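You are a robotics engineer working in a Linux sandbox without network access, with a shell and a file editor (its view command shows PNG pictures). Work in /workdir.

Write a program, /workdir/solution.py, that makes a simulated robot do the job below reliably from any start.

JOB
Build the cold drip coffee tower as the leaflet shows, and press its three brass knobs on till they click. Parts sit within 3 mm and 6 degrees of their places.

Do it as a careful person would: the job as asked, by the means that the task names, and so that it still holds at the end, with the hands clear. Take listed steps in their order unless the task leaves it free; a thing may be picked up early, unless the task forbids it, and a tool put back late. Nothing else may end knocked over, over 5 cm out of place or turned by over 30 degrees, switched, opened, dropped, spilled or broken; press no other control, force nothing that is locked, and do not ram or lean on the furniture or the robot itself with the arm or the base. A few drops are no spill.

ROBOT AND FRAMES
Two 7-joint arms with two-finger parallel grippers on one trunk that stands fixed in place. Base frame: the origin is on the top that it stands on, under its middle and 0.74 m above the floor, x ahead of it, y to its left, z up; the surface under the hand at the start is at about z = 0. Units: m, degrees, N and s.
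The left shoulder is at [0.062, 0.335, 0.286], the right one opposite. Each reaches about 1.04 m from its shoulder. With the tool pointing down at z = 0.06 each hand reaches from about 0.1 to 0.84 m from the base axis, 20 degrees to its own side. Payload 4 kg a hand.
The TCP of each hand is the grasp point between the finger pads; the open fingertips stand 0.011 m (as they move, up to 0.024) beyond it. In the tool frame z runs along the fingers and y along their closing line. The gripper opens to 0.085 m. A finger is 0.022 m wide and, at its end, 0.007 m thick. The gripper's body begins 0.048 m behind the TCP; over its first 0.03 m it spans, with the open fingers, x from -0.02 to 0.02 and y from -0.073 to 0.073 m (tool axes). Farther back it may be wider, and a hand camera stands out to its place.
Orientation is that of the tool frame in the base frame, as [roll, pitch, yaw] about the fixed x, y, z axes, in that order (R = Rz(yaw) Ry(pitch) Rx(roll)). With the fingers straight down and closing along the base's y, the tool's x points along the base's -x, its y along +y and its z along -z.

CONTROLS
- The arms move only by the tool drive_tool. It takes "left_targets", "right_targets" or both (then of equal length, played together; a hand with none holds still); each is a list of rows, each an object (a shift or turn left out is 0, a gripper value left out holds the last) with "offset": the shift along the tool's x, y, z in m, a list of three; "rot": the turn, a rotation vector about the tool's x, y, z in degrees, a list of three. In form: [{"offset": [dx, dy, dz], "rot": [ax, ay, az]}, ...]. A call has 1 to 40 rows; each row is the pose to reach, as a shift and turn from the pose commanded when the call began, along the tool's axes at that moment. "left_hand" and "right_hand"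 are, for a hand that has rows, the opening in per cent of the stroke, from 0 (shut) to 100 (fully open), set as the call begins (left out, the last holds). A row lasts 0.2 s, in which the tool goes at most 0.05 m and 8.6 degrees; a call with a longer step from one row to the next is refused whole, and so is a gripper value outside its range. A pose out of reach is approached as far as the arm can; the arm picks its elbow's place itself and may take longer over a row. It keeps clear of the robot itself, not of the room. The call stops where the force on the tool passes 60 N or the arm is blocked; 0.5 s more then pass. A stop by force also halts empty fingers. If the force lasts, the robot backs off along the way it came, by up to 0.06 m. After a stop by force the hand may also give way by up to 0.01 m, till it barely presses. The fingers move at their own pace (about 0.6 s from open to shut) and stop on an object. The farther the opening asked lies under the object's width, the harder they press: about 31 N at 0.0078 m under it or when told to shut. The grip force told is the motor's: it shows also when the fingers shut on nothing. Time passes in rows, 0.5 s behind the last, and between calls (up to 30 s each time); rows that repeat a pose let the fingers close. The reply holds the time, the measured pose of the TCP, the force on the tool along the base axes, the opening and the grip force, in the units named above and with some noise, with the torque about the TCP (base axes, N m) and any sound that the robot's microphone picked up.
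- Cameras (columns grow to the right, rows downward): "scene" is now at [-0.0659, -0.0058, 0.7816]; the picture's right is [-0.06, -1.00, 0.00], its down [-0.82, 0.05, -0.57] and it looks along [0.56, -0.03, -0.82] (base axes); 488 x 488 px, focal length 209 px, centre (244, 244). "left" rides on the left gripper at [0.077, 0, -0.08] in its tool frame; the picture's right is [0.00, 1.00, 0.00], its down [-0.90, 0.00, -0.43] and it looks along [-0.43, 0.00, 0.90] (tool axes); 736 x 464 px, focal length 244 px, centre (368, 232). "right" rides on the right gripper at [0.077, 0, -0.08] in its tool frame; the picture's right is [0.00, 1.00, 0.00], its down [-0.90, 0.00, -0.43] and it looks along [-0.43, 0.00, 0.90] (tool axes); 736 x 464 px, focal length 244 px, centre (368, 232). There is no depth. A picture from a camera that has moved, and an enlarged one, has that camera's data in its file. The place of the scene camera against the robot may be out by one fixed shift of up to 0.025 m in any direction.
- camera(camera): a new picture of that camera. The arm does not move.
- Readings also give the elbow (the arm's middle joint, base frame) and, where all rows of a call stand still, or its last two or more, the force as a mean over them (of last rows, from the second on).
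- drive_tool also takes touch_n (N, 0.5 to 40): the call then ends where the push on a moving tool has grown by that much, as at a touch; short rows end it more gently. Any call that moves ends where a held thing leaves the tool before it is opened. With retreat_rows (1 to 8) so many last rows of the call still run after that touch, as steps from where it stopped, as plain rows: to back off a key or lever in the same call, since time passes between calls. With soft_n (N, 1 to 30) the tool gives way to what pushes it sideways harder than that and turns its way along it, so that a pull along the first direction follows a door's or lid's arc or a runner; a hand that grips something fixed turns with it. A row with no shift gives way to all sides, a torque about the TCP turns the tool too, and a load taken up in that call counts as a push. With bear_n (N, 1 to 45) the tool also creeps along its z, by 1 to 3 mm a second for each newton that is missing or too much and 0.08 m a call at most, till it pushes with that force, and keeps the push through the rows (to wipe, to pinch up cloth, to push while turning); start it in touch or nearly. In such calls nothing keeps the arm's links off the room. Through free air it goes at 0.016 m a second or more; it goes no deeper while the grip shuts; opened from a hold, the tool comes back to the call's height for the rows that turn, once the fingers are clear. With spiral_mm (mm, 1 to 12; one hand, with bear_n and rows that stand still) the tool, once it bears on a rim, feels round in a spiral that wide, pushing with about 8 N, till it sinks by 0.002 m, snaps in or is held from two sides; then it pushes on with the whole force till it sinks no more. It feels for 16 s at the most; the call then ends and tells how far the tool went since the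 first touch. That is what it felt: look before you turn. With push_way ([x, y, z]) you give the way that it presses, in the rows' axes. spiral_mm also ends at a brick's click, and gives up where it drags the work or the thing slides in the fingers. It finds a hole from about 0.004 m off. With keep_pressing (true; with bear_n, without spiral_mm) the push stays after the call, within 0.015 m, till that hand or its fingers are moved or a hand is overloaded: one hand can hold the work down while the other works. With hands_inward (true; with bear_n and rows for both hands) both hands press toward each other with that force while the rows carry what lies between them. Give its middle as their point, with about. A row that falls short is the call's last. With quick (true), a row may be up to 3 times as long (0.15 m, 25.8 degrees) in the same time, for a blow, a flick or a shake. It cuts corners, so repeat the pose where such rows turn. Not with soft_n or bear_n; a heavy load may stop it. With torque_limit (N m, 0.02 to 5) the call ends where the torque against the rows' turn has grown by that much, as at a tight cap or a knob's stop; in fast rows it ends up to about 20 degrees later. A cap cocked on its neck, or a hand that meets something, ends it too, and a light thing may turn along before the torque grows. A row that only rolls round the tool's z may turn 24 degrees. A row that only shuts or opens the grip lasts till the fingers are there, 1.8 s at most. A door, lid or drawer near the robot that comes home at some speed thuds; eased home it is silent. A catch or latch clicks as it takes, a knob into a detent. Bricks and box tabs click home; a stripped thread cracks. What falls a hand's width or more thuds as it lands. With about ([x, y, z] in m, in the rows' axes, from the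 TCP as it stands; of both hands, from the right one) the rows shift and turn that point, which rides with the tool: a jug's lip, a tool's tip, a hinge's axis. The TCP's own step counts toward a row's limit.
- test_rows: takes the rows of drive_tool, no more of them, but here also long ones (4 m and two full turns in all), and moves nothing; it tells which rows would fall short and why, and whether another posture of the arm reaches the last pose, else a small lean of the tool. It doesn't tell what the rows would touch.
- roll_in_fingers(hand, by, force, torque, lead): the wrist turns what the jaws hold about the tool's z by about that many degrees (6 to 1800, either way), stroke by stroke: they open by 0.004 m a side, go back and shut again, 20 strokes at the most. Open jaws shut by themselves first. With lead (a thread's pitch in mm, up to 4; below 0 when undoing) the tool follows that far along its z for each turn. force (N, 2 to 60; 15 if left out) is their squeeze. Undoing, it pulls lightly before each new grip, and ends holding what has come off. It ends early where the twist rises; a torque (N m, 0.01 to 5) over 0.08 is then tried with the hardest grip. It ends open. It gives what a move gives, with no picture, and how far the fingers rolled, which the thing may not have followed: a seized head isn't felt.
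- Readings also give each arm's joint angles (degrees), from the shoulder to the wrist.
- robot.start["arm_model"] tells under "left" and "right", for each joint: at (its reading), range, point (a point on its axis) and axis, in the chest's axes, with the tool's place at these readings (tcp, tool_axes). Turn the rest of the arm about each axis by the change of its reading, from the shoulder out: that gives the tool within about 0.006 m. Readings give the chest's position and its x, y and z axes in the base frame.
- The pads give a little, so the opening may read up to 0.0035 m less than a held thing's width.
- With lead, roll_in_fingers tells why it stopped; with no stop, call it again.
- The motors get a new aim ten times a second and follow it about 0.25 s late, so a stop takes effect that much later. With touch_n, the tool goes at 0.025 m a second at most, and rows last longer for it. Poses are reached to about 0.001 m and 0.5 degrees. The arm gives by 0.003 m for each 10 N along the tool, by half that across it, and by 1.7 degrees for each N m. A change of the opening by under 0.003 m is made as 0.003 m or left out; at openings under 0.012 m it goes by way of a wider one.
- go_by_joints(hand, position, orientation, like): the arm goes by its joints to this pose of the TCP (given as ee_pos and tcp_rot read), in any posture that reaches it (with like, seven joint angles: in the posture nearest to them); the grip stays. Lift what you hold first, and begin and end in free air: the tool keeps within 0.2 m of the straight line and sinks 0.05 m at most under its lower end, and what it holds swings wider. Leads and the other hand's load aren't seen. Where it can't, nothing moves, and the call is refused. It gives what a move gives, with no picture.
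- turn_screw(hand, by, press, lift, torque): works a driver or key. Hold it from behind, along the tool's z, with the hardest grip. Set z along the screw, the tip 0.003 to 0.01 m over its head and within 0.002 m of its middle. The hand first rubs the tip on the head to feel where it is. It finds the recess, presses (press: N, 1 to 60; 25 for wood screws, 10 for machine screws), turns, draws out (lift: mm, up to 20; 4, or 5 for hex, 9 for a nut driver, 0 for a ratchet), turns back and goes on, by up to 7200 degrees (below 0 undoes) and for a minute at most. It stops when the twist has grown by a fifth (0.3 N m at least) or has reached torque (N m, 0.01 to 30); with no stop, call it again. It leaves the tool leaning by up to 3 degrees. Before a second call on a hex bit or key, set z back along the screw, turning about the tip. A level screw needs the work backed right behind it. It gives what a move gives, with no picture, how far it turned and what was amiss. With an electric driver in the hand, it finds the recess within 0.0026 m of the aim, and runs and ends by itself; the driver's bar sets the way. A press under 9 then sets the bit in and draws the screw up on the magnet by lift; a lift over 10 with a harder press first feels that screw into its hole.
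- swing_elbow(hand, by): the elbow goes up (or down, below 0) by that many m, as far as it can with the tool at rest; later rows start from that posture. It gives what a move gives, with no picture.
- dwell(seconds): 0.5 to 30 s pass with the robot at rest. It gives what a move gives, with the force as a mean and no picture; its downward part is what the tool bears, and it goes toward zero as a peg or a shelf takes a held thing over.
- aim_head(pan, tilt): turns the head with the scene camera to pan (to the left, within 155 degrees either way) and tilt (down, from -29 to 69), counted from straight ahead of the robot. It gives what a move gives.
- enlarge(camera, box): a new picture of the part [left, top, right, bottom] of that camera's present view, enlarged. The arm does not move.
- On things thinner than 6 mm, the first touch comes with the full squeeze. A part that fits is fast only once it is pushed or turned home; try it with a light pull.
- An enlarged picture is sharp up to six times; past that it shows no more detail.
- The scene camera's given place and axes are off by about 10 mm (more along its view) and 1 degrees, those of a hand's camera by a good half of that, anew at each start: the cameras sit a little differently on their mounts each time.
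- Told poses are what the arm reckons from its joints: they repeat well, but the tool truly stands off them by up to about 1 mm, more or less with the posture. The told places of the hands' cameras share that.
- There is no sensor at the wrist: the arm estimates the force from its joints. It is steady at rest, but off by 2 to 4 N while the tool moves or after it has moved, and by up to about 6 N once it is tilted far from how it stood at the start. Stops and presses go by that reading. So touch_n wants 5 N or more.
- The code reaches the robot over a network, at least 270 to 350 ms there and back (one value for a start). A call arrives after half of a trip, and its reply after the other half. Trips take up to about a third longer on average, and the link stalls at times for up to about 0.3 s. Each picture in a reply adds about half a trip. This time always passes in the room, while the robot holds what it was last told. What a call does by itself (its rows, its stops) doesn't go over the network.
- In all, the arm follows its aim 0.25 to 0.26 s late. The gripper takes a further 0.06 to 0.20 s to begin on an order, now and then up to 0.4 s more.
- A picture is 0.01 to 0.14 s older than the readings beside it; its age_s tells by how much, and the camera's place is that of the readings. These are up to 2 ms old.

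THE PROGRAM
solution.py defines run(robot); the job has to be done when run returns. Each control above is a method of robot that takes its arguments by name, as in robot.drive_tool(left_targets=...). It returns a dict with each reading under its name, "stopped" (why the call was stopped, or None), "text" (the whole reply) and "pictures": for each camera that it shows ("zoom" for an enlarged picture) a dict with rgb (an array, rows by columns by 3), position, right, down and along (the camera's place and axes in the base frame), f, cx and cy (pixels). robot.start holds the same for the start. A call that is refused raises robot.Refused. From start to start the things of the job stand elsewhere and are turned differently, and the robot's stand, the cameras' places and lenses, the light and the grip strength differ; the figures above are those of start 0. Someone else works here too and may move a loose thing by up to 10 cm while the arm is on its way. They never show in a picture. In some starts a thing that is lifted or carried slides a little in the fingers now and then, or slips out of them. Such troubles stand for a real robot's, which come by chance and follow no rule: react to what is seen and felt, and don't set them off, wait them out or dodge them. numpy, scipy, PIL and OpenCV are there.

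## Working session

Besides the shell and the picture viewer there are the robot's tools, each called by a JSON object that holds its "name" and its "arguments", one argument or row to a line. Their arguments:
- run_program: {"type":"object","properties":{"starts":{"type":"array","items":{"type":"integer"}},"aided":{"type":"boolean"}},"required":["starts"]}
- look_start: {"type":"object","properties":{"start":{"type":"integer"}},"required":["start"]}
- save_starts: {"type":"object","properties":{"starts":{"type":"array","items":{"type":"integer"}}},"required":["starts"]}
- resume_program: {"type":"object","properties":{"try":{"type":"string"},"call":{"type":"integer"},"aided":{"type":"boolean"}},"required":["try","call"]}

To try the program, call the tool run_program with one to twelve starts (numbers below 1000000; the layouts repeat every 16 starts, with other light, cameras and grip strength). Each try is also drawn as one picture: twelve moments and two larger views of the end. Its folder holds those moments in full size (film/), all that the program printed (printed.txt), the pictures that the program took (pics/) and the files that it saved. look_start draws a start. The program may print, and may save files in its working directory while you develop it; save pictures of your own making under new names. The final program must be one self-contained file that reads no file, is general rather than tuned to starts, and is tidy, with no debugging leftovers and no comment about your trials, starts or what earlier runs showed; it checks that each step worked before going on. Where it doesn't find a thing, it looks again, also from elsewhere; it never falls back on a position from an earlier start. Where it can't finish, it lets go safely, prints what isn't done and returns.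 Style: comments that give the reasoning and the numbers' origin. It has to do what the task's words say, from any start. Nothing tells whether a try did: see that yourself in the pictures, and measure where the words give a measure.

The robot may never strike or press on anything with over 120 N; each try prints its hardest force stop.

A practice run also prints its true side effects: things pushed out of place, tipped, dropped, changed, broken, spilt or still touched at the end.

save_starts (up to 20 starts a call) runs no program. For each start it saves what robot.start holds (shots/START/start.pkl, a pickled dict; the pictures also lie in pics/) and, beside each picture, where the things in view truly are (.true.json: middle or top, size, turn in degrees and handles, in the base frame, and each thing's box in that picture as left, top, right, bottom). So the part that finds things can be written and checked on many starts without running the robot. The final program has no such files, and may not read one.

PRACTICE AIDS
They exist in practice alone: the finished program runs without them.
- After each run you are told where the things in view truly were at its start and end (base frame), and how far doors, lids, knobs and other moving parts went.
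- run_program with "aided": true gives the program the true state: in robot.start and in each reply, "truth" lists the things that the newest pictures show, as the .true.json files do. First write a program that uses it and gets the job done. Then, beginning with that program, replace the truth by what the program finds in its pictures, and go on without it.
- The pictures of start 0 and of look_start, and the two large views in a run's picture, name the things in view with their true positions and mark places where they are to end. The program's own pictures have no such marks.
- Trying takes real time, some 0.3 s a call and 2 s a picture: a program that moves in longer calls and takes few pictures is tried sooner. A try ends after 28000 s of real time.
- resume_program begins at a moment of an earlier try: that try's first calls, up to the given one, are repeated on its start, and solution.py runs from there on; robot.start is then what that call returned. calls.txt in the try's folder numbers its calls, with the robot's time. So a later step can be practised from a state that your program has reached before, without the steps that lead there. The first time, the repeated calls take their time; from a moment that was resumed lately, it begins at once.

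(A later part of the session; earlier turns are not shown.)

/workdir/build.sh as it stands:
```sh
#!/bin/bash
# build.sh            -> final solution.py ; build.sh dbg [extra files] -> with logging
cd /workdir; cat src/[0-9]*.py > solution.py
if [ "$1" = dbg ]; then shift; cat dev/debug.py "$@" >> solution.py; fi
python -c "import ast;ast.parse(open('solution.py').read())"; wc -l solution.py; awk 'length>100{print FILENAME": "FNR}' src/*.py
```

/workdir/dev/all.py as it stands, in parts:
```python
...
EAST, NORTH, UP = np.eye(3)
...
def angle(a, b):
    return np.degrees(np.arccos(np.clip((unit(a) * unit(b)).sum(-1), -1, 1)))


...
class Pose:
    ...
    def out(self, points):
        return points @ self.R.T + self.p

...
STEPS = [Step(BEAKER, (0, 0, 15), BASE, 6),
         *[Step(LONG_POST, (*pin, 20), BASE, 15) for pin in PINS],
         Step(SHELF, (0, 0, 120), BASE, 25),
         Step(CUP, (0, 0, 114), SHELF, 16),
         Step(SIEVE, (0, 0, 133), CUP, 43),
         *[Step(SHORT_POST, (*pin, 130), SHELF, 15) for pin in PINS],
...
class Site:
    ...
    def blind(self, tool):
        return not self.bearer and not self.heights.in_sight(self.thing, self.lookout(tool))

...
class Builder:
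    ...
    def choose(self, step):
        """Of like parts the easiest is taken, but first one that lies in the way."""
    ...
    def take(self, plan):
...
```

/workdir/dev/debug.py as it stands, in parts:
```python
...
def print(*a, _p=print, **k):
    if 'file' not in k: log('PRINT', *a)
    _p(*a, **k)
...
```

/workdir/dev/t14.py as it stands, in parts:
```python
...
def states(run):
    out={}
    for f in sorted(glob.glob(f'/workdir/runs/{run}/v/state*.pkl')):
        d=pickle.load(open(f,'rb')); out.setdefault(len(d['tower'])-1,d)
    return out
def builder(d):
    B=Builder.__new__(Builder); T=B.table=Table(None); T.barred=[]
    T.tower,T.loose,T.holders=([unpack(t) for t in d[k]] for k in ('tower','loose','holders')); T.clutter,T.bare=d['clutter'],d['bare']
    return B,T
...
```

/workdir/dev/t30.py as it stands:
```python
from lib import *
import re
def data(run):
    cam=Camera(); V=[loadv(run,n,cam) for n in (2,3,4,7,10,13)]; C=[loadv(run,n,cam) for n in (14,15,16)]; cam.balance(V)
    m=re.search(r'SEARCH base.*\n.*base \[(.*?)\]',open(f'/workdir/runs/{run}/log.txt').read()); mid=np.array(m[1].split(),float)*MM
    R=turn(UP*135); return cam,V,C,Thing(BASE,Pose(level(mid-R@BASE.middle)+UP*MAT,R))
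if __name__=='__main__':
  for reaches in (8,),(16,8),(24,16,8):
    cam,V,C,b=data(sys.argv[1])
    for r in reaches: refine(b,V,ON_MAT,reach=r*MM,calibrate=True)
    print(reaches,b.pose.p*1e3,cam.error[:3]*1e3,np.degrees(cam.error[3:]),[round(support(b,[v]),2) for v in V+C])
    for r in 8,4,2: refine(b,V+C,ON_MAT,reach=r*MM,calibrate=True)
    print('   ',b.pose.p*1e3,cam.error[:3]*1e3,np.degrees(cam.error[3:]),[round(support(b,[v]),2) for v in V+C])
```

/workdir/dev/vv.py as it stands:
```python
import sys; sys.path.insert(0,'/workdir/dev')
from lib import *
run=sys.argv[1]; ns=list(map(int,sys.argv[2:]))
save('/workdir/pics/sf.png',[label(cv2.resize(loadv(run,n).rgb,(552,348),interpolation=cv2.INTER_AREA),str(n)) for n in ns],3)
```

```bash
cd /workdir/dev; cat > t36.py <<'E'
from t14 import *
for run in sys.argv[1:]:
    S=states(run); out=[]
    for i in range(17):
        if i not in S: continue
        B,T=builder(S[i]); t0=time.process_time()
        try: p=B.choose(STEPS[i])
        except Mishap: out.append('NONE'); continue
        out.append(f"{p.cost:.0f}{'B' if p.start.blind(p.take) else ''}{'R' if p.goal.later else ''}{'t%.0f'%angle(p.take.axis,-UP) if angle(p.take.axis,-UP)>4 else ''}")
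    print(run,' '.join(out),flush=True)
E
OMP_NUM_THREADS=1 python t36.py 014_start34 014_start35 014_start36 014_start37 018_start77 018_start68 018_start80 & OMP_NUM_THREADS=1 python t36.py 014_start38 014_start39 014_start40 014_start41 018_start76 018_start78 018_start79; wait
```

```text
014_start34 0 2 1 1 3 2t9 0 0 0 0 3 1 2 3 0 8 0
014_start38 1 2 1 2 3 0 7t10 0 0 0 4 1 2 3 0 8 0
014_start35 0 2 2 1 3 3t15 0 0 0 0 3 2 1 1 0 8 0
014_start39 0 2 2 2 3 0 4t6 0 0 0 3 1 1 2 0 8 0
014_start36 2t10 2 1 1 3 0 0 0 0 0 3 1 2 3 0 8 0
014_start40 0 2 2 2 3 0 5t10 0 0 0 3 2 1 3 0 6 0
014_start37 0 2 2 1 3 3t15 0 0 0 0 3 2 2 2 0 8 2
014_start41 0 2 2 2 3 3t14 0 0 0 0 3 2 7t10 6t10 0 8 0
018_start76 0 2 2 1 3 3t14 0 0 0 0 3 1 1 15t15 0 8 0
018_start77 0 2 2 1 3 2t9 0 0 0 0 3 2 11B 23R 0 8 0
018_start78 0 2 1 1 4 0 1t14 0 0 0 3 1 3 3t11 0 8 0
018_start68 2t9 2 2 1 3 0 0 0 0 0 3 1 2 34BR 0 8t4 0
018_start80 2t5 2 1 2 3 0 0 0 0 0 3 1 2 19t15 0 8 0
018_start79 2t10 2 1 16t59 3 0 7t19 0 0 0 3 1 3t9 16Bt9 0 8 0
```

```bash
cd /workdir; grep -h "PLAN needle\|PLAN knob" runs/018_start{76,80,79}/log.txt | tr -s ' ' | cut -c1-200
```

```text
[ 386.6] PLAN knob [351. -9.7 18.1] tilt 1.2 err [-0. -0.7 0.1] true tilt 0 cost 1.01 hold 0.0 w 18 pitch 0 HOME take tilt 1 head 170 leave tilt 0 head -165 2.0s
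[ 423.7] PLAN knob [382.9 -43. 18.3] tilt 0.5 err [-0.1 -1. 0.3] true tilt 0 cost 1.22 hold 0.0 w 18 pitch 0 HOME take tilt 1 head -100 leave tilt 0 head -135 1.8s
[ 488.4] PLAN knob [ 378.6 -116.6 18.3] tilt 0.3 err [-24.4 -62.6 0.3] true tilt 0 cost 3.90 hold 1.4 w 18 pitch 0 HOME take tilt 0 head -30 leave tilt 0 head -95 4.6s
[ 558.0] PLAN knob [402.5 -55. 17.4] tilt 0.6 err [-0.5 -1. -0.6] true tilt 0 cost 10.51 hold 0.0 w 18 pitch 15 HOME take tilt 15 head -89 leave tilt 15 head 175 8.0s
[ 607.1] PLAN knob [ 420.9 -152.1 17.9] tilt 0.6 err [ -56.1 -21.1 -224.1] true tilt 0 cost 15.36 hold 6.3 w 18 pitch 15 HOME take tilt 15 head 79 leave tilt 15 head 145 4.7s
[ 694.3] PLAN knob [386.4 -96.8 16.9] tilt 179.3 err [ -90.6 34.2 -225.1] true tilt 0 cost 42.80 hold 10.9 w 18 pitch 135 rest [ 641.2 -221.5 17. ] tilt 90 take tilt 46 head -15 leave tilt 45 head -94
[ 751.0] PLAN knob [ 640.5 -223.1 16.7] tilt 89.8 err [ 163.5 -92.1 -225.3] true tilt 0 cost 17.42 hold 4.0 w 18 pitch 60 HOME take tilt 30 head -93 leave tilt 60 head -95 1.2s
[ 918.4] PLAN needle [405.8 -4.2 45.9] tilt 0.6 err [-1.2 -1.2 0.9] true tilt 0 cost 7.57 hold 4.5 w 14 pitch 0 HOME take tilt 1 head -140 leave tilt 0 head -155 7.4s
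[ 622.5] PLAN knob [269.2 40.4 18. ] tilt 0.3 err [-134.8 -3.6 0. ] true tilt 0 cost 0.83 hold 0.0 w 18 pitch 0 HOME take tilt 0 head -130 leave tilt 0 head -135 1.3s
[ 684.9] PLAN knob [403.7 44.9 18.4] tilt 2.0 err [-0.3 0.9 0.4] true tilt 0 cost 1.70 hold 0.0 w 18 pitch 0 HOME take tilt 2 head -120 leave tilt 0 head -135 3.8s
[ 727.7] PLAN knob [341.7 -96.5 18.2] tilt 0.6 err [-0.3 1.5 0.2] true tilt 0 cost 2.13 hold 0.0 w 18 pitch 0 HOME take tilt 1 head -100 leave tilt 0 head -135 3.7s
[ 762.6] PLAN knob [266.3 49.4 17.4] tilt 90.4 err [-212.7 111.4 -225.6] true tilt 0 cost 18.73 hold 3.0 w 18 pitch 75 HOME take tilt 15 head -92 leave tilt 75 head -75 3.6s
[ 826.0] PLAN knob [289.5 40.2 17.3] tilt 90.7 err [-188.5 102.2 -224.7] true tilt 0 cost 17.52 hold 4.0 w 18 pitch 60 HOME take tilt 31 head -97 leave tilt 60 head -95 1.1s
[ 905.6] PLAN needle [406.2 -2.3 45.9] tilt 1.0 err [-0.8 0.7 0.9] true tilt 0 cost 7.60 hold 4.5 w 14 pitch 0 HOME take tilt 1 head -130 leave tilt 0 head -155 7.5s
[1097.9] PLAN knob [322.3 -1.2 17.6] tilt 0.9 err [-72.7 -41.2 -0.4] true tilt 0 cost 0.85 hold 0.0 w 18 pitch 0 HOME take tilt 1 head -130 leave tilt 0 head -135 5.2s
[1136.3] PLAN knob [395.2 39.2 17.8] tilt 0.7 err [ 0.2 -0.8 -0.2] true tilt 0 cost 2.85 hold 0.0 w 18 pitch 10 HOME take tilt 9 head -40 leave tilt 10 head -135 6.6s
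[1176.7] PLAN knob [445.4 -8.3 18. ] tilt 1.0 err [ 0.4 -0.3 0. ] true tilt 0 cost 11.35 hold 4.9 w 18 pitch 10 HOME take tilt 9 head 0 leave tilt 10 head 165 5.4s
[1238.4] PLAN knob [445.5 -8. 18.3] tilt 0.5 err [ 0.5 -0. 0.3] true tilt 0 cost 22.89 hold 6.3 w 18 pitch 15 HOME take tilt 15 head -119 leave tilt 15 head 145 10.2s
[1317.7] PLAN needle [407.3 -3.9 45.6] tilt 0.2 err [ 0.3 -0.9 0.6] true tilt 0 cost 7.54 hold 4.5 w 14 pitch 0 HOME take tilt 0 head -140 leave tilt 0 head -155 8.2s
```

```bash
cd /workdir; ./build.sh dbg dev/faults.py; rm -rf src_v019; cp -r src src_v019
```

```text
1972 solution.py
```

{"name": "run_program", "arguments": {
  "starts": [74,75,81,68,82,83,84,85,86,87],
  "aided": true
}}

```text
start 74: the program ran to its end; ended at 1680 s after 610 calls; force stops 0; side effects: none; picture: runs/019_start74/film.png
truly, at the start (base frame, m): long post middle [0.555, -0.364, 0.071], turned 135.0 degrees; short post middle [0.251, -0.06, 0.061], turned 135.0 degrees; long post middle [0.516, -0.325, 0.071], turned 135.0 degrees; short post middle [0.212, -0.021, 0.061], turned 135.0 degrees; long post middle [0.477, -0.286, 0.071], turned 135.0 degrees; short post middle [0.173, 0.018, 0.061], turned 135.0 degrees; tower shelf middle [0.684, -0.334, 0.027], turned 135.0 degrees; tower shelf middle [0.2, 0.151, 0.027], turned 135.0 degrees; coffee beaker middle [0.621, -0.093, 0.05], turned -54.0 degrees; amber grounds cup middle [0.74, -0.18, 0.039], turned -84.0 degrees; spreader sieve middle [0.495, -0.391, 0.034], turned -5.0 degrees; blue water bowl middle [0.41, 0.064, 0.046], turned 135.0 degrees; valve needle middle [0.336, -0.004, 0.045], turned 135.0 degrees; bowl lid middle [0.353, -0.194, 0.022], turned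 166.0 degrees; brass knob middle [0.275, -0.028, 0.018], turned -49.0 degrees; brass knob middle [0.269, 0.083, 0.018], turned 173.0 degrees
truly, at the end (base frame, m): long post middle [0.406, -0.132, 0.091], turned -180.0 degrees; short post middle [0.406, -0.132, 0.191], turned 81.0 degrees; long post middle [0.475, -0.13, 0.091], turned 101.0 degrees; short post middle [0.408, -0.062, 0.191], turned 65.0 degrees; long post middle [0.408, -0.062, 0.091], turned 91.0 degrees; short post middle [0.475, -0.13, 0.191], turned -57.0 degrees; tower shelf middle [0.43, -0.107, 0.133], turned 135.0 degrees; tower shelf middle [0.431, -0.107, 0.227], turned 135.0 degrees; coffee beaker middle [0.439, -0.099, 0.065], turned -39.0 degrees; amber grounds cup middle [0.439, -0.098, 0.153], turned -65.0 degrees; spreader sieve middle [0.439, -0.097, 0.17], turned 28.0 degrees; blue water bowl middle [0.438, -0.099, 0.254], turned 119.0 degrees; valve needle middle [0.438, -0.098, 0.255], turned 101.0 degrees; bowl lid middle [0.439, -0.098, 0.299], turned -159.0 degrees; brass knob middle [0.408, -0.062, 0.242], turned -60.0 degrees; brass knob middle [0.406, -0.132, 0.242], turned 146.0 degrees
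short post: it slipped out of the fingers
short post: it would not go into its place
shelf: it slipped out of the fingers
needle: it slipped out of the fingers
The tower is built.

start 75: the program ran to its end; ended at 1044 s after 429 calls; force stops 0; side effects: none; picture: runs/019_start75/film.png
truly, at the start (base frame, m): long post middle [0.626, -0.364, 0.071], turned 135.0 degrees; short post middle [0.322, -0.06, 0.061], turned 135.0 degrees; long post middle [0.587, -0.325, 0.071], turned 135.0 degrees; short post middle [0.283, -0.021, 0.061], turned 135.0 degrees; long post middle [0.548, -0.286, 0.071], turned 135.0 degrees; short post middle [0.244, 0.018, 0.061], turned 135.0 degrees; tower shelf middle [0.755, -0.334, 0.027], turned 135.0 degrees; tower shelf middle [0.271, 0.151, 0.027], turned 135.0 degrees; coffee beaker middle [0.663, -0.08, 0.05], turned 111.0 degrees; amber grounds cup middle [0.814, -0.189, 0.039], turned -170.0 degrees; spreader sieve middle [0.447, -0.229, 0.037], turned -58.0 degrees; blue water bowl middle [0.443, 0.057, 0.046], turned -154.0 degrees; valve needle middle [0.407, -0.003, 0.045], turned 135.0 degrees; bowl lid middle [0.383, 0.232, 0.022], turned 27.0 degrees; brass knob middle [0.509, 0.011, 0.018], turned -39.0 degrees; brass knob middle [0.319, -0.011, 0.018], turned 172.0 degrees
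truly, at the end (base frame, m): long post middle [0.546, -0.13, 0.091], turned -123.0 degrees; short post middle [0.477, -0.131, 0.191], turned 70.0 degrees; long post middle [0.478, -0.062, 0.091], turned 90.0 degrees; short post middle [0.546, -0.13, 0.191], turned 109.0 degrees; long post middle [0.477, -0.131, 0.091], turned -180.0 degrees; short post middle [0.478, -0.062, 0.191], turned 81.0 degrees; tower shelf middle [0.501, -0.107, 0.227], turned 135.0 degrees; tower shelf middle [0.5, -0.107, 0.133], turned 135.0 degrees; coffee beaker middle [0.51, -0.099, 0.065], turned 116.0 degrees; amber grounds cup middle [0.508, -0.098, 0.153], turned -155.0 degrees; spreader sieve middle [0.51, -0.099, 0.17], turned -53.0 degrees; blue water bowl middle [0.51, -0.098, 0.254], turned -178.0 degrees; valve needle middle [0.51, -0.098, 0.255], turned 141.0 degrees; bowl lid middle [0.511, -0.098, 0.299], turned -2.0 degrees; brass knob middle [0.478, -0.062, 0.242], turned 26.0 degrees; brass knob middle [0.477, -0.131, 0.242], turned 78.0 degrees
long post: it slipped out of the fingers
shelf: it slipped out of the fingers
knob: it slipped out of the fingers
lid: it slipped out of the fingers
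The tower is built.

start 81: the program ran to its end; ended at 2182 s after 982 calls; force stops 0; side effects: none; picture: runs/019_start81/film.png
truly, at the start (base frame, m): long post middle [0.555, -0.293, 0.071], turned 135.0 degrees; short post middle [0.251, 0.011, 0.061], turned 135.0 degrees; long post middle [0.516, -0.254, 0.071], turned 135.0 degrees; short post middle [0.212, 0.05, 0.061], turned 135.0 degrees; long post middle [0.477, -0.216, 0.071], turned 135.0 degrees; short post middle [0.173, 0.088, 0.061], turned 135.0 degrees; tower shelf middle [0.685, -0.263, 0.027], turned 135.0 degrees; tower shelf middle [0.2, 0.221, 0.027], turned 135.0 degrees; coffee beaker middle [0.578, -0.002, 0.05], turned 14.0 degrees; amber grounds cup middle [0.552, -0.157, 0.039], turned 132.0 degrees; spreader sieve middle [0.686, -0.041, 0.037], turned 60.0 degrees; blue water bowl middle [0.41, 0.134, 0.046], turned 135.0 degrees; valve needle middle [0.336, 0.067, 0.045], turned 135.0 degrees; bowl lid middle [0.523, 0.091, 0.022], turned 161.0 degrees; brass knob middle [0.296, 0.116, 0.018], turned 30.0 degrees; brass knob middle [0.323, 0.022, 0.018], turned -179.0 degrees
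truly, at the end (base frame, m): long post middle [0.406, -0.061, 0.091], turned -180.0 degrees; short post middle [0.406, -0.061, 0.191], turned 81.0 degrees; long post middle [0.475, -0.059, 0.091], turned 91.0 degrees; short post middle [0.475, -0.059, 0.191], turned 97.0 degrees; long post middle [0.408, 0.009, 0.091], turned -98.0 degrees; short post middle [0.408, 0.009, 0.191], turned 111.0 degrees; tower shelf middle [0.431, -0.036, 0.227], turned 135.0 degrees; tower shelf middle [0.43, -0.036, 0.133], turned 135.0 degrees; coffee beaker middle [0.439, -0.028, 0.065], turned 20.0 degrees; amber grounds cup middle [0.438, -0.027, 0.153], turned 148.0 degrees; spreader sieve middle [0.437, -0.027, 0.17], turned 65.0 degrees; blue water bowl middle [0.439, -0.027, 0.254], turned 116.0 degrees; valve needle middle [0.44, -0.027, 0.255], turned -87.0 degrees; bowl lid middle [0.44, -0.027, 0.299], turned 156.0 degrees; brass knob middle [0.406, -0.061, 0.242], turned -14.0 degrees; brass knob middle [0.475, -0.059, 0.242], turned 126.0 degrees
shelf: it slipped out of the fingers
short post: it slipped out of the fingers
short post: it would not go into its place
short post: it would not go into its place
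short post: it would not go into its place
short post: it would not go into its place
short post: it would not go into its place
short post: it would not go into its place
knob: it slipped out of the fingers
needle: it slipped out of the fingers
The tower is built.

start 68: the program ran to its end; ended at 1463 s after 534 calls; force stops 0; side effects: none; picture: runs/019_start68/film.png
truly, at the start (base frame, m): long post middle [0.626, -0.364, 0.071], turned 135.0 degrees; short post middle [0.322, -0.06, 0.061], turned 135.0 degrees; long post middle [0.587, -0.325, 0.071], turned 135.0 degrees; short post middle [0.283, -0.021, 0.061], turned 135.0 degrees; long post middle [0.548, -0.286, 0.071], turned 135.0 degrees; short post middle [0.244, 0.018, 0.061], turned 135.0 degrees; tower shelf middle [0.755, -0.334, 0.027], turned 135.0 degrees; tower shelf middle [0.271, 0.151, 0.027], turned 135.0 degrees; coffee beaker middle [0.752, -0.194, 0.05], turned 138.0 degrees; amber grounds cup middle [0.651, -0.027, 0.039], turned -111.0 degrees; spreader sieve middle [0.615, -0.262, 0.037], turned -74.0 degrees; blue water bowl middle [0.427, 0.085, 0.046], turned -35.0 degrees; valve needle middle [0.407, -0.003, 0.045], turned 135.0 degrees; bowl lid middle [0.449, 0.19, 0.022], turned -20.0 degrees; brass knob middle [0.293, 0.049, 0.018], turned 31.0 degrees; brass knob middle [0.378, -0.114, 0.018], turned -9.0 degrees
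truly, at the end (base frame, m): long post middle [0.477, -0.131, 0.091], turned 180.0 degrees; short post middle [0.478, -0.062, 0.191], turned 80.0 degrees; long post middle [0.546, -0.13, 0.091], turned 100.0 degrees; short post middle [0.546, -0.13, 0.191], turned 109.0 degrees; long post middle [0.478, -0.062, 0.091], turned 80.0 degrees; short post middle [0.477, -0.131, 0.191], turned 69.0 degrees; tower shelf middle [0.5, -0.107, 0.133], turned 135.0 degrees; tower shelf middle [0.501, -0.108, 0.227], turned 135.0 degrees; coffee beaker middle [0.509, -0.099, 0.065], turned 143.0 degrees; amber grounds cup middle [0.509, -0.099, 0.153], turned -116.0 degrees; spreader sieve middle [0.51, -0.098, 0.17], turned -59.0 degrees; blue water bowl middle [0.51, -0.099, 0.254], turned -60.0 degrees; valve needle middle [0.51, -0.099, 0.255], turned 58.0 degrees; bowl lid middle [0.51, -0.099, 0.299], turned -40.0 degrees; brass knob middle [0.477, -0.131, 0.242], turned -3.0 degrees; brass knob middle [0.478, -0.062, 0.242], turned -153.0 degrees
shelf: it slipped out of the fingers
knob: it slipped out of the fingers
needle: it slipped out of the fingers
needle: it did not stay as it was set down
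lid: it slipped out of the fingers
The tower is built.

start 82: the program ran to its end; ended at 3187 s after 756 calls; force stops 0; side effects: tower cup broken; picture: runs/019_start82/film.png
truly, at the start (base frame, m): long post middle [0.591, -0.399, 0.071], turned 135.0 degrees; short post middle [0.286, -0.095, 0.061], turned 135.0 degrees; long post middle [0.552, -0.361, 0.071], turned 135.0 degrees; short post middle [0.247, -0.057, 0.061], turned 135.0 degrees; long post middle [0.513, -0.322, 0.071], turned 135.0 degrees; short post middle [0.209, -0.018, 0.061], turned 135.0 degrees; tower shelf middle [0.72, -0.369, 0.027], turned 135.0 degrees; tower shelf middle [0.235, 0.115, 0.027], turned 135.0 degrees; coffee beaker middle [0.636, -0.092, 0.05], turned 51.0 degrees; amber grounds cup middle [0.746, -0.203, 0.039], turned -29.0 degrees; spreader sieve middle [0.589, -0.225, 0.037], turned -32.0 degrees; blue water bowl middle [0.489, -0.008, 0.046], turned 140.0 degrees; valve needle middle [0.371, -0.039, 0.045], turned 135.0 degrees; bowl lid middle [0.127, 0.076, 0.022], turned -134.0 degrees; brass knob middle [0.347, -0.078, 0.018], turned -32.0 degrees; brass knob middle [0.376, 0.041, 0.018], turned 107.0 degrees
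truly, at the end (base frame, m): long post middle [0.441, -0.167, 0.091], turned -170.0 degrees; short post middle [0.286, -0.095, 0.061], turned 135.0 degrees; long post middle [0.51, -0.166, 0.091], turned 100.0 degrees; short post middle [0.248, -0.057, 0.061], turned 135.0 degrees; long post middle [0.443, -0.098, 0.091], turned 90.0 degrees; short post middle [0.209, -0.018, 0.061], turned 135.0 degrees; tower shelf middle [0.465, -0.142, 0.133], turned 135.0 degrees; tower shelf middle [0.235, 0.115, 0.027], turned 135.0 degrees; coffee beaker middle [0.474, -0.134, 0.065], turned 57.0 degrees; amber grounds cup middle [-27.729, -41.572, -60.731], turned 2.0 degrees; spreader sieve middle [0.589, -0.225, 0.037], turned -32.0 degrees; blue water bowl middle [0.489, -0.008, 0.046], turned 140.0 degrees; valve needle middle [0.371, -0.039, 0.045], turned 135.0 degrees; bowl lid middle [0.127, 0.076, 0.022], turned -134.0 degrees; brass knob middle [0.347, -0.078, 0.018], turned -32.0 degrees; brass knob middle [0.376, 0.041, 0.018], turned 107.0 degrees
cup: it slipped out of the fingers
cup: none is to be seen where the hand can take it
cup: none is to be seen where the hand can take it
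cup: none is to be seen where the hand can take it
cup: none is to be seen where the hand can take it
cup: none is to be seen where the hand can take it
cup: none is to be seen where the hand can take it
cup: none is to be seen where the hand can take it
Stopped: the cup could not be fitted. Not fitted: cup, sieve, short post, short post, short post, shelf, knob, knob, knob, bowl, needle, lid

start 83: the program ran to its end; ended at 1140 s after 478 calls; force stops 0; side effects: none; picture: runs/019_start83/film.png
truly, at the start (base frame, m): long post middle [0.626, -0.364, 0.071], turned 135.0 degrees; short post middle [0.322, -0.06, 0.061], turned 135.0 degrees; long post middle [0.587, -0.325, 0.071], turned 135.0 degrees; short post middle [0.283, -0.021, 0.061], turned 135.0 degrees; long post middle [0.548, -0.286, 0.071], turned 135.0 degrees; short post middle [0.244, 0.018, 0.061], turned 135.0 degrees; tower shelf middle [0.755, -0.334, 0.027], turned 135.0 degrees; tower shelf middle [0.271, 0.151, 0.027], turned 135.0 degrees; coffee beaker middle [0.443, -0.228, 0.05], turned 103.0 degrees; amber grounds cup middle [0.804, -0.202, 0.039], turned 8.0 degrees; spreader sieve middle [0.572, -0.218, 0.037], turned 11.0 degrees; blue water bowl middle [0.481, 0.064, 0.046], turned 135.0 degrees; valve needle middle [0.407, -0.004, 0.045], turned 135.0 degrees; bowl lid middle [0.363, 0.211, 0.022], turned 8.0 degrees; brass knob middle [0.315, 0.018, 0.018], turned 9.0 degrees; brass knob middle [0.356, -0.026, 0.018], turned 101.0 degrees
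truly, at the end (base frame, m): long post middle [0.546, -0.13, 0.091], turned 4.0 degrees; short post middle [0.477, -0.132, 0.191], turned 70.0 degrees; long post middle [0.477, -0.132, 0.091], turned 180.0 degrees; short post middle [0.478, -0.062, 0.191], turned 119.0 degrees; long post middle [0.478, -0.062, 0.091], turned 80.0 degrees; short post middle [0.546, -0.13, 0.191], turned -25.0 degrees; tower shelf middle [0.501, -0.108, 0.133], turned 135.0 degrees; tower shelf middle [0.501, -0.107, 0.227], turned 135.0 degrees; coffee beaker middle [0.51, -0.098, 0.065], turned 107.0 degrees; amber grounds cup middle [0.51, -0.099, 0.153], turned 23.0 degrees; spreader sieve middle [0.511, -0.099, 0.17], turned -73.0 degrees; blue water bowl middle [0.51, -0.098, 0.254], turned 120.0 degrees; valve needle middle [0.51, -0.098, 0.255], turned 109.0 degrees; bowl lid middle [0.511, -0.098, 0.299], turned -27.0 degrees; brass knob middle [0.546, -0.13, 0.242], turned -63.0 degrees; brass knob middle [0.477, -0.132, 0.242], turned 94.0 degrees
long post: it slipped out of the fingers
sieve: it slipped out of the fingers
short post: it slipped out of the fingers
knob: it slipped out of the fingers
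The tower is built.

start 84: the program ran to its end; ended at 1792 s after 560 calls; force stops 0; side effects: none; picture: runs/019_start84/film.png
truly, at the start (base frame, m): long post middle [0.626, -0.364, 0.071], turned 135.0 degrees; short post middle [0.322, -0.06, 0.061], turned 135.0 degrees; long post middle [0.587, -0.325, 0.071], turned 135.0 degrees; short post middle [0.283, -0.021, 0.061], turned 135.0 degrees; long post middle [0.548, -0.286, 0.071], turned 135.0 degrees; short post middle [0.244, 0.018, 0.061], turned 135.0 degrees; tower shelf middle [0.755, -0.334, 0.027], turned 135.0 degrees; tower shelf middle [0.271, 0.151, 0.027], turned 135.0 degrees; coffee beaker middle [0.752, -0.194, 0.05], turned 138.0 degrees; amber grounds cup middle [0.651, -0.028, 0.039], turned -111.0 degrees; spreader sieve middle [0.615, -0.262, 0.037], turned -74.0 degrees; blue water bowl middle [0.427, 0.085, 0.046], turned -35.0 degrees; valve needle middle [0.407, -0.004, 0.045], turned 135.0 degrees; bowl lid middle [0.449, 0.19, 0.022], turned -20.0 degrees; brass knob middle [0.293, 0.049, 0.018], turned 31.0 degrees; brass knob middle [0.378, -0.114, 0.018], turned -9.0 degrees
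truly, at the end (base frame, m): long post middle [0.546, -0.13, 0.091], turned 113.0 degrees; short post middle [0.477, -0.131, 0.191], turned 71.0 degrees; long post middle [0.478, -0.062, 0.091], turned 90.0 degrees; short post middle [0.546, -0.13, 0.191], turned 109.0 degrees; long post middle [0.477, -0.131, 0.091], turned -180.0 degrees; short post middle [0.478, -0.062, 0.191], turned 80.0 degrees; tower shelf middle [0.501, -0.107, 0.227], turned 135.0 degrees; tower shelf middle [0.501, -0.108, 0.133], turned 135.0 degrees; coffee beaker middle [0.51, -0.099, 0.065], turned 137.0 degrees; amber grounds cup middle [0.51, -0.099, 0.153], turned -116.0 degrees; spreader sieve middle [0.511, -0.098, 0.17], turned -59.0 degrees; blue water bowl middle [0.427, 0.085, 0.046], turned -35.0 degrees; valve needle middle [0.407, -0.004, 0.045], turned 135.0 degrees; bowl lid middle [0.449, 0.19, 0.022], turned -20.0 degrees; brass knob middle [0.113, -0.09, 0.009], turned 175.0 degrees; brass knob middle [0.478, -0.062, 0.242], turned -84.0 degrees
beaker: it slipped out of the fingers
shelf: it slipped out of the fingers
knob: it slipped out of the fingers
knob: it slipped out of the fingers
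knob: none is to be seen where the hand can take it
knob: none is to be seen where the hand can take it
knob: none is to be seen where the hand can take it
knob: none is to be seen where the hand can take it
knob: none is to be seen where the hand can take it
knob: none is to be seen where the hand can take it
knob: none is to be seen where the hand can take it
Stopped: the knob could not be fitted. Not fitted: knob, bowl, needle, lid

start 85: the program ran to its end; ended at 1553 s after 535 calls; force stops 0; side effects: none; picture: runs/019_start85/film.png
truly, at the start (base frame, m): long post middle [0.626, -0.364, 0.071], turned 135.0 degrees; short post middle [0.322, -0.06, 0.061], turned 135.0 degrees; long post middle [0.587, -0.325, 0.071], turned 135.0 degrees; short post middle [0.283, -0.021, 0.061], turned 135.0 degrees; long post middle [0.548, -0.286, 0.071], turned 135.0 degrees; short post middle [0.244, 0.018, 0.061], turned 135.0 degrees; tower shelf middle [0.755, -0.334, 0.027], turned 135.0 degrees; tower shelf middle [0.271, 0.151, 0.027], turned 135.0 degrees; coffee beaker middle [0.662, -0.177, 0.05], turned 32.0 degrees; amber grounds cup middle [0.802, -0.211, 0.039], turned -155.0 degrees; spreader sieve middle [0.453, -0.243, 0.037], turned -90.0 degrees; blue water bowl middle [0.44, 0.108, 0.046], turned -156.0 degrees; valve needle middle [0.407, -0.003, 0.045], turned 135.0 degrees; bowl lid middle [0.37, -0.168, 0.022], turned -86.0 degrees; brass knob middle [0.477, 0.016, 0.018], turned -6.0 degrees; brass knob middle [0.35, 0.097, 0.018], turned 94.0 degrees
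truly, at the end (base frame, m): long post middle [0.478, -0.062, 0.091], turned 91.0 degrees; short post middle [0.478, -0.062, 0.191], turned 81.0 degrees; long post middle [0.477, -0.132, 0.091], turned -180.0 degrees; short post middle [0.546, -0.13, 0.191], turned 142.0 degrees; long post middle [0.546, -0.13, 0.091], turned -133.0 degrees; short post middle [0.477, -0.132, 0.191], turned 70.0 degrees; tower shelf middle [0.501, -0.107, 0.133], turned 135.0 degrees; tower shelf middle [0.501, -0.107, 0.227], turned 135.0 degrees; coffee beaker middle [0.51, -0.098, 0.065], turned 47.0 degrees; amber grounds cup middle [0.509, -0.099, 0.153], turned -140.0 degrees; spreader sieve middle [0.51, -0.099, 0.17], turned -75.0 degrees; blue water bowl middle [0.51, -0.099, 0.254], turned 90.0 degrees; valve needle middle [0.51, -0.099, 0.255], turned 83.0 degrees; bowl lid middle [0.51, -0.099, 0.299], turned -31.0 degrees; brass knob middle [0.546, -0.13, 0.242], turned -121.0 degrees; brass knob middle [0.477, -0.132, 0.242], turned 78.0 degrees
long post: it slipped out of the fingers
short post: it slipped out of the fingers
bowl: it slipped out of the fingers
needle: it slipped out of the fingers
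The tower is built.

start 86: the program ran to its end; ended at 1020 s after 408 calls; force stops 0; side effects: none; picture: runs/019_start86/film.png
truly, at the start (base frame, m): long post middle [0.59, -0.329, 0.071], turned 135.0 degrees; short post middle [0.286, -0.025, 0.061], turned 135.0 degrees; long post middle [0.552, -0.29, 0.071], turned 135.0 degrees; short post middle [0.247, 0.014, 0.061], turned 135.0 degrees; long post middle [0.513, -0.251, 0.071], turned 135.0 degrees; short post middle [0.209, 0.053, 0.061], turned 135.0 degrees; tower shelf middle [0.72, -0.298, 0.027], turned 135.0 degrees; tower shelf middle [0.235, 0.186, 0.027], turned 135.0 degrees; coffee beaker middle [0.492, -0.326, 0.046], turned -49.0 degrees; amber grounds cup middle [0.428, -0.224, 0.039], turned 0.0 degrees; spreader sieve middle [0.643, 0.023, 0.035], turned -119.0 degrees; blue water bowl middle [0.428, 0.074, 0.046], turned -94.0 degrees; valve needle middle [0.371, 0.032, 0.045], turned 135.0 degrees; bowl lid middle [0.533, 0.109, 0.022], turned 174.0 degrees; brass knob middle [0.35, 0.002, 0.018], turned 149.0 degrees; brass knob middle [0.399, 0.144, 0.018], turned -152.0 degrees
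truly, at the end (base frame, m): long post middle [0.441, -0.096, 0.091], turned -179.0 degrees; short post middle [0.443, -0.027, 0.191], turned 121.0 degrees; long post middle [0.443, -0.027, 0.091], turned 91.0 degrees; short post middle [0.441, -0.097, 0.191], turned 81.0 degrees; long post middle [0.511, -0.094, 0.091], turned 90.0 degrees; short post middle [0.511, -0.095, 0.191], turned -172.0 degrees; tower shelf middle [0.466, -0.072, 0.227], turned 135.0 degrees; tower shelf middle [0.465, -0.072, 0.133], turned 135.0 degrees; coffee beaker middle [0.475, -0.063, 0.065], turned -54.0 degrees; amber grounds cup middle [0.474, -0.064, 0.153], turned 16.0 degrees; spreader sieve middle [0.475, -0.063, 0.17], turned -115.0 degrees; blue water bowl middle [0.474, -0.064, 0.254], turned -108.0 degrees; valve needle middle [0.475, -0.062, 0.255], turned 120.0 degrees; bowl lid middle [0.475, -0.063, 0.299], turned 169.0 degrees; brass knob middle [0.511, -0.095, 0.242], turned 114.0 degrees; brass knob middle [0.441, -0.097, 0.242], turned 154.0 degrees
shelf: it slipped out of the fingers
sieve: it slipped out of the fingers
short post: it slipped out of the fingers
knob: it slipped out of the fingers
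The tower is built.

start 87: the program ran to its end; ended at 96 s after 34 calls; force stops 0; side effects: none; picture: runs/019_start87/film.png
truly, at the start (base frame, m): long post middle [0.626, -0.364, 0.071], turned 135.0 degrees; short post middle [0.322, -0.06, 0.061], turned 135.0 degrees; long post middle [0.587, -0.325, 0.071], turned 135.0 degrees; short post middle [0.283, -0.021, 0.061], turned 135.0 degrees; long post middle [0.548, -0.286, 0.071], turned 135.0 degrees; short post middle [0.244, 0.018, 0.061], turned 135.0 degrees; tower shelf middle [0.755, -0.334, 0.027], turned 135.0 degrees; tower shelf middle [0.271, 0.151, 0.027], turned 135.0 degrees; coffee beaker middle [0.673, -0.054, 0.05], turned -176.0 degrees; amber grounds cup middle [0.617, -0.195, 0.039], turned 52.0 degrees; spreader sieve middle [0.432, -0.262, 0.033], turned 57.0 degrees; blue water bowl middle [0.421, 0.067, 0.046], turned -102.0 degrees; valve needle middle [0.407, -0.003, 0.045], turned 135.0 degrees; bowl lid middle [0.37, 0.203, 0.022], turned 62.0 degrees; brass knob middle [0.301, 0.055, 0.018], turned 124.0 degrees; brass knob middle [0.359, 0.113, 0.018], turned -180.0 degrees
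truly, at the end (base frame, m): long post middle [0.626, -0.364, 0.071], turned 135.0 degrees; short post middle [0.322, -0.06, 0.061], turned 135.0 degrees; long post middle [0.587, -0.325, 0.071], turned 135.0 degrees; short post middle [0.283, -0.021, 0.061], turned 135.0 degrees; long post middle [0.548, -0.286, 0.071], turned 135.0 degrees; short post middle [0.244, 0.018, 0.061], turned 135.0 degrees; tower shelf middle [0.755, -0.334, 0.027], turned 135.0 degrees; tower shelf middle [0.271, 0.151, 0.027], turned 135.0 degrees; coffee beaker middle [0.673, -0.054, 0.05], turned -176.0 degrees; amber grounds cup middle [0.617, -0.195, 0.039], turned 52.0 degrees; spreader sieve middle [0.432, -0.262, 0.033], turned 57.0 degrees; blue water bowl middle [0.421, 0.067, 0.046], turned -102.0 degrees; valve needle middle [0.407, -0.003, 0.045], turned 135.0 degrees; bowl lid middle [0.37, 0.203, 0.022], turned 62.0 degrees; brass knob middle [0.301, 0.055, 0.018], turned 124.0 degrees; brass knob middle [0.359, 0.113, 0.018], turned -180.0 degrees
Stopped: the camera could not be calibrated on the base. Not fitted: beaker, long post, long post, long post, shelf, cup, sieve, short post, short post, short post, shelf, knob, knob, knob, bowl, needle, lid
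```

```bash
cd /workdir; cat runs/019_start87/log.txt | tr -s ' ' | cut -c1-170 | tail -32; cat dev/t31.py; cd dev; OMP_NUM_THREADS=1 python vv.py 019_start87 1 2 3 4 7 10 13 14 15 16
```

```text
[ 0.0] FAULTS /workdir/runs/019_start87 87 {3: 0.5, 10: 0.48, 11: 0.43, 14: 0.27} set() set()
[ 4.3] #1 drive 0 {} -> [ 442.2 -397.8 288.2] F [0.0, -0.6, -0.3] w 85.2 q [ 44 26 81 98 -26 79 -140] ez 0.66 
[ 7.2] #2 drive 10 {} -> [ 429.3 -260. 490.4] F [1.0, -1.5, -1.2] w 85.2 q [ 61 22 86 62 -24 114 -165] ez 0.67 
[ 13.8] #3 go_by 0 {'position': [0.4, -0.3, 0.5], 'like': [11, 10, 0, 80, 0, 90, -56], 'orientation': [180.0, 0.0, -45.0]} -> [ 430.2 -259.9 489.9] F [0.9, 0.2, -1.2] w 8
[ 15.3] #4 drive 3 {} -> [ 429.4 -259.9 463.3] F [0.1, 0.3, -0.1] w 85.2 q [ 22 9 14 68 -2 103 -53] ez 0.7 
[ 16.8] #5 drive 3 {} -> [ 430.2 -259.5 390.5] F [1.1, -0.9, 0.4] w 85.2 q [ 22 8 13 82 -2 90 -54] ez 0.7 
[ 16.8] ['stopped', 'text', '1.00 times; it has an f, cx and cy of its own', 'truth', 'pictures'] 1.00 times; it has an f, cx and cy of its own {'position': array([ 0.5, 
[ 16.8] SEARCH base [1] 5.5s 
 0.90 base [ 501.4 -103.3 17.4] tilt 1.7 
[ 26.7] #7 drive 15 {} -> [530.7 -71.3 335.1] F [0.7, -0.5, -1.5] w 85.2 q [26 32 -6 58 3 90 14] ez 0.64 
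[ 30.0] #9 drive 9 {} -> [ 659.4 -231.6 334.9] F [1.9, 0.6, 0.3] w 85.2 q [ 8 45 -4 33 3 101 34] ez 0.58 
[ 32.8] #11 drive 7 {} -> [ 599.4 -368.2 332.1] F [1.3, -0.7, -0.7] w 85.2 q [-6 33 -5 57 3 90 47] ez 0.64 
[ 34.9] #14 drive 1 {} -> [ 584.4 -352.6 331.9] F [2.1, -1.7, -0.5] w 85.2 q [-5 30 -5 61 3 88 45] ez 0.65 
[ 38.5] #16 drive 10 {} -> [ 416.5 -184.7 330. ] F [0.1, 0.4, -1.2] w 85.2 q [ 12 11 -12 90 2 79 21] ez 0.7 
[ 40.6] #19 drive 1 {} -> [ 432. -200.3 330.5] F [1.2, -1.6, 0.1] w 85.2 q [ 10 12 -11 89 2 79 24] ez 0.7 
[ 44.3] #21 drive 11 {} -> [233.7 1.3 326.8] F [2.1, -0.5, -1.0] w 85.2 q [ 40 11 -27 92 5 78 -23] ez 0.7 
[ 46.4] #24 drive 1 {} -> [249.8 -14.9 326.8] F [1.2, -0.7, -1.8] w 85.2 q [ 37 10 -26 93 4 78 -19] ez 0.7 
[ 49.2] #26 drive 7 {} -> [374.7 85.4 331.7] F [2.1, -1.3, -0.4] w 85.2 q [ 41 32 -22 62 11 89 -16] ez 0.65 
[ 53.5] #28 drive 13 {} -> [ 501.1 -103.1 203. ] F [1.4, 0.3, -0.3] w 85.2 q [ 3 36 -40 85 24 68 71] ez 0.63 
[ 58.0] #30 drive 15 {} -> [ 501.9 -103. 205.7] F [2.2, -2.4, -1.2] w 85.2 q [ 17 32 -16 84 9 66 -7] ez 0.65 
[ 62.4] #32 drive 15 {} -> [ 501.7 -103.5 202.8] F [2.1, -2.2, -1.1] w 85.2 q [ 31 30 7 85 -4 64 -86] ez 0.65 
[ 62.4] PRINT Stopped: the camera could not be calibrated on the base. Not fitted: beaker, long post, long post, long post, shelf, cup, sieve, short post, short post, sho
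[ 95.5] #34 drive 9 {} -> [ 429.1 -260.3 390.3] F [1.4, 0.0, -1.5] w 85.2 q [ 17 8 8 82 -1 89 -54] ez 0.7 
[ 95.5] END cpu 89.235745136 MB 346
from t30 import *
import time,types
runs=sorted(r.split('/')[-1] for r in glob.glob('/workdir/runs/01[4-7]_*') if '017_start65' not in r); rng=np.random.default_rng(int(sys.argv[1]))
for it in range(int(sys.argv[2])):
    run=rng.choice(runs); cam,V,C,b=data(run); true=loadv(run,20).camera; v1=loadv(run,1,cam)
    e=rng.normal(size=6)*[.011,.011,.02,.016,.016,.016]; X=Pose(e[:3],turn(np.degrees(e[3:])))
    for v in V+C+[v1]: v.told=v.told@true.offset@X.inverse()
    cam.set_error(np.zeros(6)); F=search(BASE,[v1],tiles(b.middle,.1),[]); b=F[0][1]
    if it%2: b.pose=b.pose.turned(turn(UP*180),b.middle)
    T=Table(types.SimpleNamespace(camera=cam)); t0=time.time()
    try: T.calibrate(b,V+C)
    except Mishap: print('MISHAP')
    M=[support(b,[v]) for v in V+C if len(v.edges(b)[0])>100]; fl=Thing(BASE,b.pose.turned(turn(UP*180),b.middle))
    print(run,(e[:3]*1e3).round(),f'{bearing(b.pose.R[:,0]):.1f} n{len(M)} min {min(M):.2f} mean {np.mean(M):.2f} flipped {np.mean([support(fl,[v]) for v in V+C]):.2f}','FAIL' if norm(cam.error[:3]-e[:3])>.002 else '',f'{time.time()-t0:.0f}s',flush=True)
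```

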